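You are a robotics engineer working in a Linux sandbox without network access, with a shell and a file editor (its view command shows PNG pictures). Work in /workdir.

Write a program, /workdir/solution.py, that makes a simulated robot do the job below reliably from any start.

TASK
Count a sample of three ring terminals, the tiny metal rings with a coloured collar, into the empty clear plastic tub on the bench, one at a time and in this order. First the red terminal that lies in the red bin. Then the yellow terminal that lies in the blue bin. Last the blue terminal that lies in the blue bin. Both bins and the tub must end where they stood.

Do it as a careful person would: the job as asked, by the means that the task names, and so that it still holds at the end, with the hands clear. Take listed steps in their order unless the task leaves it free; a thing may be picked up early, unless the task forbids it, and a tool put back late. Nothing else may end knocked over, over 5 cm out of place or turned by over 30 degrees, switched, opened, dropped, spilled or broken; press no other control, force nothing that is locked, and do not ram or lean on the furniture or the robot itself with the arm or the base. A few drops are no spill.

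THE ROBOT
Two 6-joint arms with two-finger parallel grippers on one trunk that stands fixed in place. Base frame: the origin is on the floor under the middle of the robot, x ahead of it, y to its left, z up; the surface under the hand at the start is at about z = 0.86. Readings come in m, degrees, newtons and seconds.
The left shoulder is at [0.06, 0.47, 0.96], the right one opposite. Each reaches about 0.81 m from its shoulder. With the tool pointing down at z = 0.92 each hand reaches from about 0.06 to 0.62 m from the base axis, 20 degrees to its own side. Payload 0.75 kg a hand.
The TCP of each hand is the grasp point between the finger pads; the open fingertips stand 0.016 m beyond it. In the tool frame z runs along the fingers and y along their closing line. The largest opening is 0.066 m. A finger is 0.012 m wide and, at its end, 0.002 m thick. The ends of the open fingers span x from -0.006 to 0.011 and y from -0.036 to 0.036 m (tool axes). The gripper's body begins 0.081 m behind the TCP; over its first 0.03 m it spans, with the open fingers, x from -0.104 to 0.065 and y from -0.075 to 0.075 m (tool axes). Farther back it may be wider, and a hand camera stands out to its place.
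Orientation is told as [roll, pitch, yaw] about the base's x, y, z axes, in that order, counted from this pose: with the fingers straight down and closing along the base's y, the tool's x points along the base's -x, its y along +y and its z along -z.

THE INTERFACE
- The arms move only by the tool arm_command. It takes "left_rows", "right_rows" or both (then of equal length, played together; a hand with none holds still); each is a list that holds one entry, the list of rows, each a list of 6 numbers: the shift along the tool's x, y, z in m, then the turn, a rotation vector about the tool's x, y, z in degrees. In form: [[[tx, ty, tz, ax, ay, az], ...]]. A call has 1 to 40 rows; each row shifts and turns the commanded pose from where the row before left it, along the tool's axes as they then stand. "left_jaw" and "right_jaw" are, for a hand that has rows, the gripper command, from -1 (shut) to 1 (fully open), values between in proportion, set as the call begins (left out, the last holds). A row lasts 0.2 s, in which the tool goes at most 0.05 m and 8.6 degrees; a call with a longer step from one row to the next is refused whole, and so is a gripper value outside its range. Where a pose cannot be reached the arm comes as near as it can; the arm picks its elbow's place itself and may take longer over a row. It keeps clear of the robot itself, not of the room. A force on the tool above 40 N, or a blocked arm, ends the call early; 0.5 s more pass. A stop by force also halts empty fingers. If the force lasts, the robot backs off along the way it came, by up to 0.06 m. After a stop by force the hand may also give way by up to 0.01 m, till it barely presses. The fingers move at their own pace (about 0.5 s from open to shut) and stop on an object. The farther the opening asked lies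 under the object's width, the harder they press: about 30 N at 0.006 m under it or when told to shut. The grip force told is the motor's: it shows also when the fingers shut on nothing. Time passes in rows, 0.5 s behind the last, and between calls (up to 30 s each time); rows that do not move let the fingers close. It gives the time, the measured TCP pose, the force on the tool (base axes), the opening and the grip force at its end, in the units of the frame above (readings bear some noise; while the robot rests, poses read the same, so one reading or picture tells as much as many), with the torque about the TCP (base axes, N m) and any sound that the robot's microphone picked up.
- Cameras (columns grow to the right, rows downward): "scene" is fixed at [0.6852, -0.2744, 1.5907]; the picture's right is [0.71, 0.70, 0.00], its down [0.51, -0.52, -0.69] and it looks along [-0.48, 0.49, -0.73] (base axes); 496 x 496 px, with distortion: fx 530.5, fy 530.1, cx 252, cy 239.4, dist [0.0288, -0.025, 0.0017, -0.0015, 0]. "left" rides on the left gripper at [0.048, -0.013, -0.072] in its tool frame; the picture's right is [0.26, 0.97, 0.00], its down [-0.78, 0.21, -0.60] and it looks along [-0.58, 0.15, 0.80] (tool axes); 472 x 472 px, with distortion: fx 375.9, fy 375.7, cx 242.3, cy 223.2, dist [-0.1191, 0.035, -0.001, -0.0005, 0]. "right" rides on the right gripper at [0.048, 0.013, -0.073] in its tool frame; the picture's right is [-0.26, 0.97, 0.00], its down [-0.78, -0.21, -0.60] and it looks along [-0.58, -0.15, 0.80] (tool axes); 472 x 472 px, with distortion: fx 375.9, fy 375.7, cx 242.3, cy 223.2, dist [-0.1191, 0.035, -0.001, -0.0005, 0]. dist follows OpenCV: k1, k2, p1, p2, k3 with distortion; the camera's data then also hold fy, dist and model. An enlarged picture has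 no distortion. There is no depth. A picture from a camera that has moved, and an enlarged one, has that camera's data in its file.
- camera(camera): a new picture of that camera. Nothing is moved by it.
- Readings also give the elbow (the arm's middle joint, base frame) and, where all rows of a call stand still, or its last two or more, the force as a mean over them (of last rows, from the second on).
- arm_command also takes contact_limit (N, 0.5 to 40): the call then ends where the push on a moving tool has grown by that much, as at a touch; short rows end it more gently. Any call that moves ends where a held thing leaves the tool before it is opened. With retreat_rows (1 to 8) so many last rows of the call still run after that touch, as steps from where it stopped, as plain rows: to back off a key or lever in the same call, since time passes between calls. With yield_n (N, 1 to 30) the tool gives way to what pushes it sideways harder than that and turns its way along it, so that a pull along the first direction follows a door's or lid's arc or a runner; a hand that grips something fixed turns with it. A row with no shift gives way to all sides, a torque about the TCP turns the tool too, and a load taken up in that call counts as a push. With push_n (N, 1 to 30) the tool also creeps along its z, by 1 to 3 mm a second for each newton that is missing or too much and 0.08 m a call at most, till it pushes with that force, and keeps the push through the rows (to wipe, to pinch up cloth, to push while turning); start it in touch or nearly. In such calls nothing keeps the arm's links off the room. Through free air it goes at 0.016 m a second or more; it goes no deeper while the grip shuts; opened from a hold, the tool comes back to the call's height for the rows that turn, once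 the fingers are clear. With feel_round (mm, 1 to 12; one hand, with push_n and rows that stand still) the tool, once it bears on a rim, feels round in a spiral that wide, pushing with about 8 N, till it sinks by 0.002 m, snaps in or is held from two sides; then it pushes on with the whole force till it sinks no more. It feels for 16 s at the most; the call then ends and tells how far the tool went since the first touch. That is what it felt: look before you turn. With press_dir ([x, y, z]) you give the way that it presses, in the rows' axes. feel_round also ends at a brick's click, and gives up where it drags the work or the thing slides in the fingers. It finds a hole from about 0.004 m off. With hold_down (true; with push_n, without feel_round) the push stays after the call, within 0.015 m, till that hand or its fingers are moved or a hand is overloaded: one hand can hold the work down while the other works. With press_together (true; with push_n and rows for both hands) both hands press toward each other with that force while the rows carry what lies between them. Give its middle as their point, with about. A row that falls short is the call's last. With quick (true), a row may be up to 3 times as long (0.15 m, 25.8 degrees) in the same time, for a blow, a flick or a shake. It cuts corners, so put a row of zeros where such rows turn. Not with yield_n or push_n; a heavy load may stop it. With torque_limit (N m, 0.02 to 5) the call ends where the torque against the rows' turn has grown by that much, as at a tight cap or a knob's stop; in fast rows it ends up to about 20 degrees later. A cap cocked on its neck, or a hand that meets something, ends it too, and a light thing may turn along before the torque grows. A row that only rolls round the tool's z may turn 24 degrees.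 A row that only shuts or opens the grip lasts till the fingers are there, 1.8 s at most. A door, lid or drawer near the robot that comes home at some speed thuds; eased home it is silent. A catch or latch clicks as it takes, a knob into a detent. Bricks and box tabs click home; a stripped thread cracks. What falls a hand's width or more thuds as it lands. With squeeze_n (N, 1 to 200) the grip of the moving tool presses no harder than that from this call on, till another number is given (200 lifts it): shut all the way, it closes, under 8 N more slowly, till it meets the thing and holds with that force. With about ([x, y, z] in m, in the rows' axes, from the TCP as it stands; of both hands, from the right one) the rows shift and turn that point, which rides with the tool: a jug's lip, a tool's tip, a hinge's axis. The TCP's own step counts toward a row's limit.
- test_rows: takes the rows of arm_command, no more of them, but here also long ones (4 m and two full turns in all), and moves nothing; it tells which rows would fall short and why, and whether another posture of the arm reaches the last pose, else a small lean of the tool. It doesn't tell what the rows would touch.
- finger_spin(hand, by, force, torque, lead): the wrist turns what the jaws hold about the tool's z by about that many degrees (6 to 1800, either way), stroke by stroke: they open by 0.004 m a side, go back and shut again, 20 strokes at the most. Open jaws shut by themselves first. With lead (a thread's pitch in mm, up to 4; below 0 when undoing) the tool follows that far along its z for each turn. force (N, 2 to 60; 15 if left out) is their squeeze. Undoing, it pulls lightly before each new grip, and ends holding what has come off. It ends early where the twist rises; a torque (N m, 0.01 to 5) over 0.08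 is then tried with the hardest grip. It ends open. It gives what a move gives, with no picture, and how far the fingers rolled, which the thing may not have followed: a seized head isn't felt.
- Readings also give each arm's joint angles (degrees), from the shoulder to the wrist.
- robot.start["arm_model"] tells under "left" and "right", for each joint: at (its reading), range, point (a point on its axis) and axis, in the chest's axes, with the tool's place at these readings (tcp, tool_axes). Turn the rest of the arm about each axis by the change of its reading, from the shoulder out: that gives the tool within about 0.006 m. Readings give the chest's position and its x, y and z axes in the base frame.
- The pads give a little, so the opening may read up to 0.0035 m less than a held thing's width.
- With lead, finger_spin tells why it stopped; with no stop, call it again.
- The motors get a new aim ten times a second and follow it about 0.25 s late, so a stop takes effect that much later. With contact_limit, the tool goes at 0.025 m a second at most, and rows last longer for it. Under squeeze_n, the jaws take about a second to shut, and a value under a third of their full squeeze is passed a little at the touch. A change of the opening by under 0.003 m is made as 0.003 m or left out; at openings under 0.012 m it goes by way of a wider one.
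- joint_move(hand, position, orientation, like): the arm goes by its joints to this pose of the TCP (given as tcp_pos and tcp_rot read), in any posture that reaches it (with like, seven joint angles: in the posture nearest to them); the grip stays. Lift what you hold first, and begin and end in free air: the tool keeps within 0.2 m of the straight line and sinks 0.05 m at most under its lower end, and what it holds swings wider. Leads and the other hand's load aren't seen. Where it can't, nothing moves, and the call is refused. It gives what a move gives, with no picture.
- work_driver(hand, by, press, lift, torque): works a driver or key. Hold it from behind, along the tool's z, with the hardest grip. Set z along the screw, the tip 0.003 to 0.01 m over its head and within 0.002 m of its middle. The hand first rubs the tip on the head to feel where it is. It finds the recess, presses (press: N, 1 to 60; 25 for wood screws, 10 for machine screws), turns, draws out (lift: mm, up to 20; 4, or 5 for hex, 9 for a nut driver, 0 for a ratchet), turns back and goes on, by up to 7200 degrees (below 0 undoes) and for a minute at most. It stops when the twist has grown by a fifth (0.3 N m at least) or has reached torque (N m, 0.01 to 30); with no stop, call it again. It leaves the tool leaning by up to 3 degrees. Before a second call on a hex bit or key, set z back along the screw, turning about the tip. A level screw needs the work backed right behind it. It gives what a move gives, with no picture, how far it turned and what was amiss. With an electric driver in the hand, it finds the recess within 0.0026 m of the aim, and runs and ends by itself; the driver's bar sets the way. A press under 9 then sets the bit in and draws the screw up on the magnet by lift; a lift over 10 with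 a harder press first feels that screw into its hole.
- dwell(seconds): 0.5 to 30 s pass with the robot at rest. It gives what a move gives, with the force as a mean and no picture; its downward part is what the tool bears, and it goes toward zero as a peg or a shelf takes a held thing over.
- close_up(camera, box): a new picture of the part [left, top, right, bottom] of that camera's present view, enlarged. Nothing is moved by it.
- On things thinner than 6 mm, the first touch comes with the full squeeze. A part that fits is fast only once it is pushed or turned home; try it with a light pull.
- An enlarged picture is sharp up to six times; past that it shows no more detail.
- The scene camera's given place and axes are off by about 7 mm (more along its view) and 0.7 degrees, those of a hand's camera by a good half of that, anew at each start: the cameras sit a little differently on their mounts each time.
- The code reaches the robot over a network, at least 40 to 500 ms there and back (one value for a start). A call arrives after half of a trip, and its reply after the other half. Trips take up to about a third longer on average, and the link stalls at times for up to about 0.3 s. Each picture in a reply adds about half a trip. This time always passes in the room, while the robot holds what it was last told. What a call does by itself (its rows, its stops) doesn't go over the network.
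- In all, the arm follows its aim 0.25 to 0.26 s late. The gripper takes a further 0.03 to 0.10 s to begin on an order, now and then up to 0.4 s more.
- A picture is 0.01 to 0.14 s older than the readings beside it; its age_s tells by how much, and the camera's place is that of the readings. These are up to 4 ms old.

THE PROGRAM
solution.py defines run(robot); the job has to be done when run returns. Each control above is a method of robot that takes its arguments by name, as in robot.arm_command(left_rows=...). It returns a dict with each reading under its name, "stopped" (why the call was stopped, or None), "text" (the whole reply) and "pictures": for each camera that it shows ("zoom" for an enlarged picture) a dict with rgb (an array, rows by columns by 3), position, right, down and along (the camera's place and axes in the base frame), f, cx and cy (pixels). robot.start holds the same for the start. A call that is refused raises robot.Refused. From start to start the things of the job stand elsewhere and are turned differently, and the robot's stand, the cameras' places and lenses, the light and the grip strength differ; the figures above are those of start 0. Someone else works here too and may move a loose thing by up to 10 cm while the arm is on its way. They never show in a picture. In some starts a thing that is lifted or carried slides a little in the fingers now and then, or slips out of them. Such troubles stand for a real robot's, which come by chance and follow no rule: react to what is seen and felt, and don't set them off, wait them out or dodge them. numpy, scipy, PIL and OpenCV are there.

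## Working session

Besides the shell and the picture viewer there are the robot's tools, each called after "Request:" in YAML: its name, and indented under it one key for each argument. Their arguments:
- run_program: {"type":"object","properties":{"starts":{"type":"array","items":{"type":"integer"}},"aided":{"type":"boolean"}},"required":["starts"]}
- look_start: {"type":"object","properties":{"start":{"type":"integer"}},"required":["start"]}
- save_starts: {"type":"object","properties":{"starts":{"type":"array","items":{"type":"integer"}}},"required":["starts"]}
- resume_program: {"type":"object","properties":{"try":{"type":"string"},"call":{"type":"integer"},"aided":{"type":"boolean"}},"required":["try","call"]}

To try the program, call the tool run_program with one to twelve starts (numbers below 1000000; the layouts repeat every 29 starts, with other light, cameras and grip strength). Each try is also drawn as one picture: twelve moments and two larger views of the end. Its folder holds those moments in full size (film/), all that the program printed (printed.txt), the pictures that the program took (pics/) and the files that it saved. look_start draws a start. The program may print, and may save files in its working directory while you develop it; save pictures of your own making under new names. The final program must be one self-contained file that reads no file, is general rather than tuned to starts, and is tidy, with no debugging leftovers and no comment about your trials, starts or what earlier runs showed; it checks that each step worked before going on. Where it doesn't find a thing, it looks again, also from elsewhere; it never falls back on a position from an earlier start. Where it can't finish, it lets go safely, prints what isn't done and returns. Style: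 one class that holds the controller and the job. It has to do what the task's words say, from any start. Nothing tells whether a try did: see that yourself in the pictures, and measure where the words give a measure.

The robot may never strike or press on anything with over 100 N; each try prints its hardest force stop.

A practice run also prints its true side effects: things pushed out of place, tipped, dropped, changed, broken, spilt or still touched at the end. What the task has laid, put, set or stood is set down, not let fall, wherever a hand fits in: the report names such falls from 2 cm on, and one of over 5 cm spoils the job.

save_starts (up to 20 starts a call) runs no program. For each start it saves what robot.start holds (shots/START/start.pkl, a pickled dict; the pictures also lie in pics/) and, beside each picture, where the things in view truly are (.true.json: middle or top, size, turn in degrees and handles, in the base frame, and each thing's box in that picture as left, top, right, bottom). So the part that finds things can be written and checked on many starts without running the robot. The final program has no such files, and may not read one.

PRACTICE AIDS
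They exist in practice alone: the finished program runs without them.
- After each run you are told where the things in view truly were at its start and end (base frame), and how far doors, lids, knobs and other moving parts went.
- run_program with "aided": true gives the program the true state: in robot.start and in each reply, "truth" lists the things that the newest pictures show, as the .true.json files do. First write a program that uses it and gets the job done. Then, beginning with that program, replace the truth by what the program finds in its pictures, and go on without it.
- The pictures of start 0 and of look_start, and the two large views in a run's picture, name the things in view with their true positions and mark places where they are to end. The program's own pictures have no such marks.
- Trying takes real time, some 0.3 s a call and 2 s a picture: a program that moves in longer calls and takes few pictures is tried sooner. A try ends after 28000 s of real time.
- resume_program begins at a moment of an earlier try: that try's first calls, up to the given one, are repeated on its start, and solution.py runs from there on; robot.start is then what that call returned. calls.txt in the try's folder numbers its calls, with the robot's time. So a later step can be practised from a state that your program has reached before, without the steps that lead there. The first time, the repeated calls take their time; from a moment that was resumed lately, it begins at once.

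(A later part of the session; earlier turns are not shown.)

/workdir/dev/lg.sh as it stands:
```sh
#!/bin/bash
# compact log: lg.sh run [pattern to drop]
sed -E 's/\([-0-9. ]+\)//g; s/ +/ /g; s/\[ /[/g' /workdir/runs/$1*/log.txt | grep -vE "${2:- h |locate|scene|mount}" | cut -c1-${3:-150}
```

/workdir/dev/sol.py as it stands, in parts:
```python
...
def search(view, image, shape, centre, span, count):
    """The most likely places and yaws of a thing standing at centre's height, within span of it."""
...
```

```bash
cd /workdir; f(){ dev/lg.sh $1 ' h |mount|scene|locate|release|pinch| at \[.*\]$' 400 | grep -E "TRUTH|grasp|grip|lost|SLIDE|COL|COUNT|FAIL|STOP|stray|unsure" | python -c "
import sys,re
for l in sys.stdin:
    l=l.strip()
    if 'TRUTH' in l:
        b=re.findall(r'\[[-0-9. ]+ 86[23]\.\] y-?\d+ t\d+ o-?\d+',l); print('\n'+l.split()[0],'TRUE',b,re.findall(r'wei \[.*?\] -?\d+',l),end=' ')
    elif 'grasp' in l:
        m=re.search(r'\] (\S+) \[(.*?)\] gap (\S+) open (\S+) score (\S+)',l); v=[float(x) for x in m.group(2).split()]; print('G@%s(L%.0f g%s o%s s%s)'%(l.split()[0],(v[1]**2+v[2]**2)**.5,m.group(3),m.group(4)[:2],m.group(5)),end=' ')
    elif 'grip' in l: print(' '.join(re.findall(r'(?:stall|grip) \S+?\.\d',l)),end='; ')
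    elif 'SLIDE' in l: print('SL'+re.search(r'\[.*?\]',l).group(0),end=' ')
    elif 'stray' in l: print('S@'+l.split()[0],end=' ')
    else: print(l[:60],end='; ')
"; echo; }; declare -f f > dev/fs.sh; echo 'f $1' >> dev/fs.sh; chmod +x dev/fs.sh; f 040_start9; f 040_start7;  f 040_start12 | tail -7
```

```text
24 COLOUR red; G@28(L0 g12.5 o18 s9.6) 46 lost sight at 20.0; G@54(L30 g3.9 o18 s-6.5) grip 6.0; 103 STOP [-0.7 -0.6 -1.6] [328. 203.6 993.3] stopped in row ; 
109 TRUE [] ['wei [281. 14.] 97'] G@206(L21 g10.3 o27 s1.0) grip 15.6; 246 STOP [-9. 7.6 -5.3] [394.8 186.1 997.5] stopped in row 1; 248 STOP [-4.2 4.8 -4.2] [394.8 186.1 997.1] stopped in row ; 
249 TRUE ['[340. 134. 863.] y77 t135 o69'] ['wei [281. 14.] 97'] S@253 G@260(L3 g10.9 o18 s8.6) grip 6.1; 
304 TRUE ['[334. -18. 863.] y-148 t135 o17'] ['wei [281. 14.] 97'] S@528 G@565(L36 g-0.6 o13 s-33.5) grip 0.4; S@636 G@668(L36 g2.7 o13 s-24.0) grip 0.0; S@730 G@763(L36 g2.7 o13 s-29.0) grip 0.0; S@826 G@859(L36 g2.7 o13 s-34.4) grip 0.0; 1144 unsure red [340.4 -34.6 860. ] 7 UNSURE; G@1364(L33 g-3.2 o13 s-43.5) 1390 lost sight at 110.0; S@1508 G@1700(L6 g10.9 o18 s6.3) 1713 lost sight at 110.0; 1918 STOP [-7.6 -21.5 -11.2] [233.2 -3.3 1055.9] t: 1918.4 l; 1919 STOP [-7.5 -21.9 -12. ] [2.3380e+02 -9.0000e-01 1.0563e; 1920 STOP [-8.1 -21.3 -12.4] [2.3440e+02 2.0000e-01 1.0573e+; 1921 STOP [-8.1 -21.1 -11. ] [234.6 1.3 1057.6] t: 1921.1 le; S@1934 2158 STOP [-7.4 -21.5 -11.3] [240.4 -4.1 1052.9] t: 2158.1 l; 2159 STOP [-8.4 -22. -11.7] [241.5 -1.1 1054.5] t: 2159.0 le; 2189 unsure red [322.5 -27.3 863.9] -10 UNSURE; 2195 STOP [7. 11.8 1. ] [242.6 -46.7 1038.5] t: 2194.9 left_; ; G@2208(L24 g3.8 o13 s-25.5) grip 6.0; 2276 COUNTED red [1.5 -0.5 4. ]; 2276 COLOUR yellow; G@2289(L0 g12.5 o18 s9.5) grip 6.0; 
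2333 TRUE ['[273. -72. 863.] y-133 t0 o20'] ['wei [278. 16.] 96'] S@2340 SL[37.7 54.8 -0. ] SL[37.3 53.9 -0. ] SL[-3.5 2.3 -0. ] G@2424(L33 g9.0 o18 s2.2) grip 6.1; 
2483 TRUE ['[269. -30. 863.] y34 t135 o48'] ['wei [319. 70.] 98'] S@2489 G@2496(L9 g7.7 o18 s4.4) grip 6.0; 
2544 TRUE ['[362. 3. 863.] y167 t135 o13'] ['wei [319. 70.] 98'] S@2571 SL[-17.1 -2.4 0. ] SL[-3.2 3.5 -0. ] G@2647(L12 g4.1 o27 s-18.0) grip 16.7; S@2715 G@2746(L6 g9.9 o27 s0.2) stall 21.8 stall 21.1 grip 0.0; S@2816 G@2838(L30 g4.8 o18 s-5.5) grip 6.2; 2909 COUNTED yellow [-17.9 -9.2 4. ]; 2909 COLOUR blue; G@2915(L0 g12.5 o18 s9.5) grip 6.2; 
2957 TRUE ['[242. 37. 863.] y25 t135 o21'] ['wei [294. 66.] 92'] S@2962 SL[80.9 -2.5 -0. ] SL[-0.2 -4.8 -0. ] G@3017(L0 g43.2 o18 s10.0) grip 6.0; 
3061 TRUE ['[320. 71. 863.] y-17 t135 o26'] ['wei [378. 69.] 93'] S@3068 G@3068(L39 g5.6 o13 s-19.0) grip 6.1; 
3128 TRUE ['[296. 175. 863.] y-7 t135 o70'] ['wei [378. 69.] 93'] S@3152 G@3181(L30 g5.7 o18 s-1.8) grip 6.2; 3258 COUNTED blue [32.7 1. 4. ]; SL[-99.4 -56.9 -0. ] SL[-0.1 3.5 -0. ] 
27 COLOUR red; G@35(L0 g12.5 o18 s9.7) grip 6.1; 
74 TRUE ['[332. 169. 863.] y-152 t0 o143'] ['wei [322. -8.] -12'] S@78 G@86(L30 g10.9 o18 s2.8) grip 6.1; 
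140 TRUE ['[302. 140. 863.] y91 t135 o109'] ['wei [322. -8.] -12'] S@143 G@150(L15 g12.4 o18 s6.4) grip 6.1; 
187 TRUE ['[291. 113. 863.] y-158 t0 o80'] ['wei [322. -8.] -12'] S@191 G@198(L0 g18.6 o18 s9.9) grip 6.1; 252 COUNTED red [-2.1 -3.9 4. ]; 252 COLOUR yellow; G@265(L0 g12.5 o18 s9.6) grip 6.1; 
302 TRUE ['[383. -78. 863.] y32 t0 o31'] ['wei [322. -8.] -12'] S@310 SL[-2.9 62.4 -0. ] SL[2.2 2.2 -0. ] G@371(L21 g-4.4 o18 s-30.9) grip 6.1; 
415 TRUE ['[334. -67. 863.] y81 t135 o79'] ['wei [319. 51.] -14'] S@421 G@431(L21 g5.4 o13 s-7.1) grip 6.1; 
473 TRUE ['[363. -43. 863.] y-155 t0 o51'] ['wei [319. 51.] -14'] S@476 G@495(L12 g6.7 o18 s-1.7) grip 6.1; 560 COUNTED yellow [19.4 12.9 4. ]; 560 COLOUR blue; G@575(L0 g12.5 o18 s9.6) grip 6.1; 
622 TRUE ['[330. -13. 863.] y45 t0 o28'] ['wei [317. 52.] -14'] S@628 SL[8.9 44.5 -0. ] SL[1.7 0.5 -0. ] G@690(L9 g9.3 o18 s7.8) grip 6.1; 
731 TRUE ['[360. 139. 863.] y95 t135 o20'] ['wei [325. 95.] -16'] S@737 SL[7.9 -83.6 0. ] SL[-1.5 -0.8 -0. ] G@783(L3 g9.5 o18 s7.6) grip 6.1; 
825 TRUE ['[342. 64. 863.] y9 t135 o23'] ['wei [331. 10.] -17'] S@838 G@867(L27 g8.9 o18 s-1.0) grip 6.5; 930 COUNTED blue [28.8 -9.8 4. ]; SL[-8.6 -22.9 -0. ] SL[-2.1 -0.5 -0. ] 
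155 TRUE [] ['wei [356. 57.] -144'] S@160 G@167(L3 g13.9 o18 s9.0) 178 lost sight at 110.0; S@184 SL[-0. 83. -0.] SL[-3.2 -0.8 -0. ] G@223(L3 g9.7 o18 s7.4) 239 lost sight at 110.0; S@248 G@256(L9 g10.2 o18 s4.0) 274 lost sight at 110.0; S@285 SL[-3.9 -78.3 -0. ] SL[-0.1 -0.1 0. ] G@324(L3 g10.1 o18 s4.2) 345 lost sight at 110.0; S@355 G@363(L9 g9.7 o18 s7.6) 382 lost sight at 110.0; S@392 G@392(L24 g10.8 o18 s3.9) 412 lost sight at 110.0; S@418 SL[-3. 82.1 0. ] SL[-2.1 -0.3 0. ] G@461(L3 g6.6 o18 s1.4) 473 lost sight at 110.0; S@478 SL[-4.2 -75.1 -0. ] SL[-0.9 -1.4 -0. ] G@523(L21 g9.7 o18 s5.7) 542 lost sight at 110.0; S@552 G@561(L21 g10.9 o18 s5.7) 583 lost sight at 110.0; 583 FAILED could not bring the red terminal into the tub; 583 COLOUR yellow; G@597(L0 g12.5 o18 s9.6) grip 6.1; 
644 TRUE ['[358. -37. 863.] y-106 t0 o59'] ['wei [347. 70.] -141'] S@648 SL[-3.7 26.2 -0. ] SL[-0.6 -1.5 0. ] G@728(L39 g-5.1 o18 s-32.7) grip 6.1; 
790 TRUE ['[328. -11. 863.] y87 t0 o51'] ['wei [344. 99.] -140'] S@796 G@820(L24 g7.6 o18 s3.5) grip 6.1; 
876 TRUE ['[442. 88. 863.] y-137 t0 o43'] ['wei [344. 99.] -140'] S@892 G@907(L6 g11.0 o18 s3.8) grip 6.0; 984 COUNTED yellow [-2.1 -6. 4. ]; 984 COLOUR blue; G@997(L0 g12.5 o18 s9.6) grip 6.1; 
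1042 TRUE ['[415. -35. 863.] y-57 t0 o119'] ['wei [342. 101.] -140'] S@1054 G@1089(L30 g-8.0 o13 s-59.8) S@1110 G@1144(L30 g-8.9 o13 s-62.9) S@1166 G@1199(L30 g-8.0 o13 s-64.8) grip 5.7; 
1247 TRUE ['[329. -54. 863.] y153 t0 o97'] ['wei [342. 102.] -140'] S@1262 G@1288(L21 g4.0 o18 s-8.2) 1310 lost sight at 110.0; S@1327 G@1353(L21 g3.8 o18 s-13.8) 1378 lost sight at 110.0; S@1396 G@1424(L9 g-0.1 o27 s-16.7) grip 15.8; 
1471 TRUE ['[330. 18. 863.] y7 t135 o27'] ['wei [342. 102.] -140'] S@1862 SL[2.5 40.5 -0. ] SL[-1.7 2.7 -0. ] G@1942(L6 g10.7 o18 s9.1) grip 6.0; 2004 COUNTED blue [19.4 0.7 4. ]; SL[7.9 -81.2 -0. ] SL[-1.6 2.9 0. ] 
```

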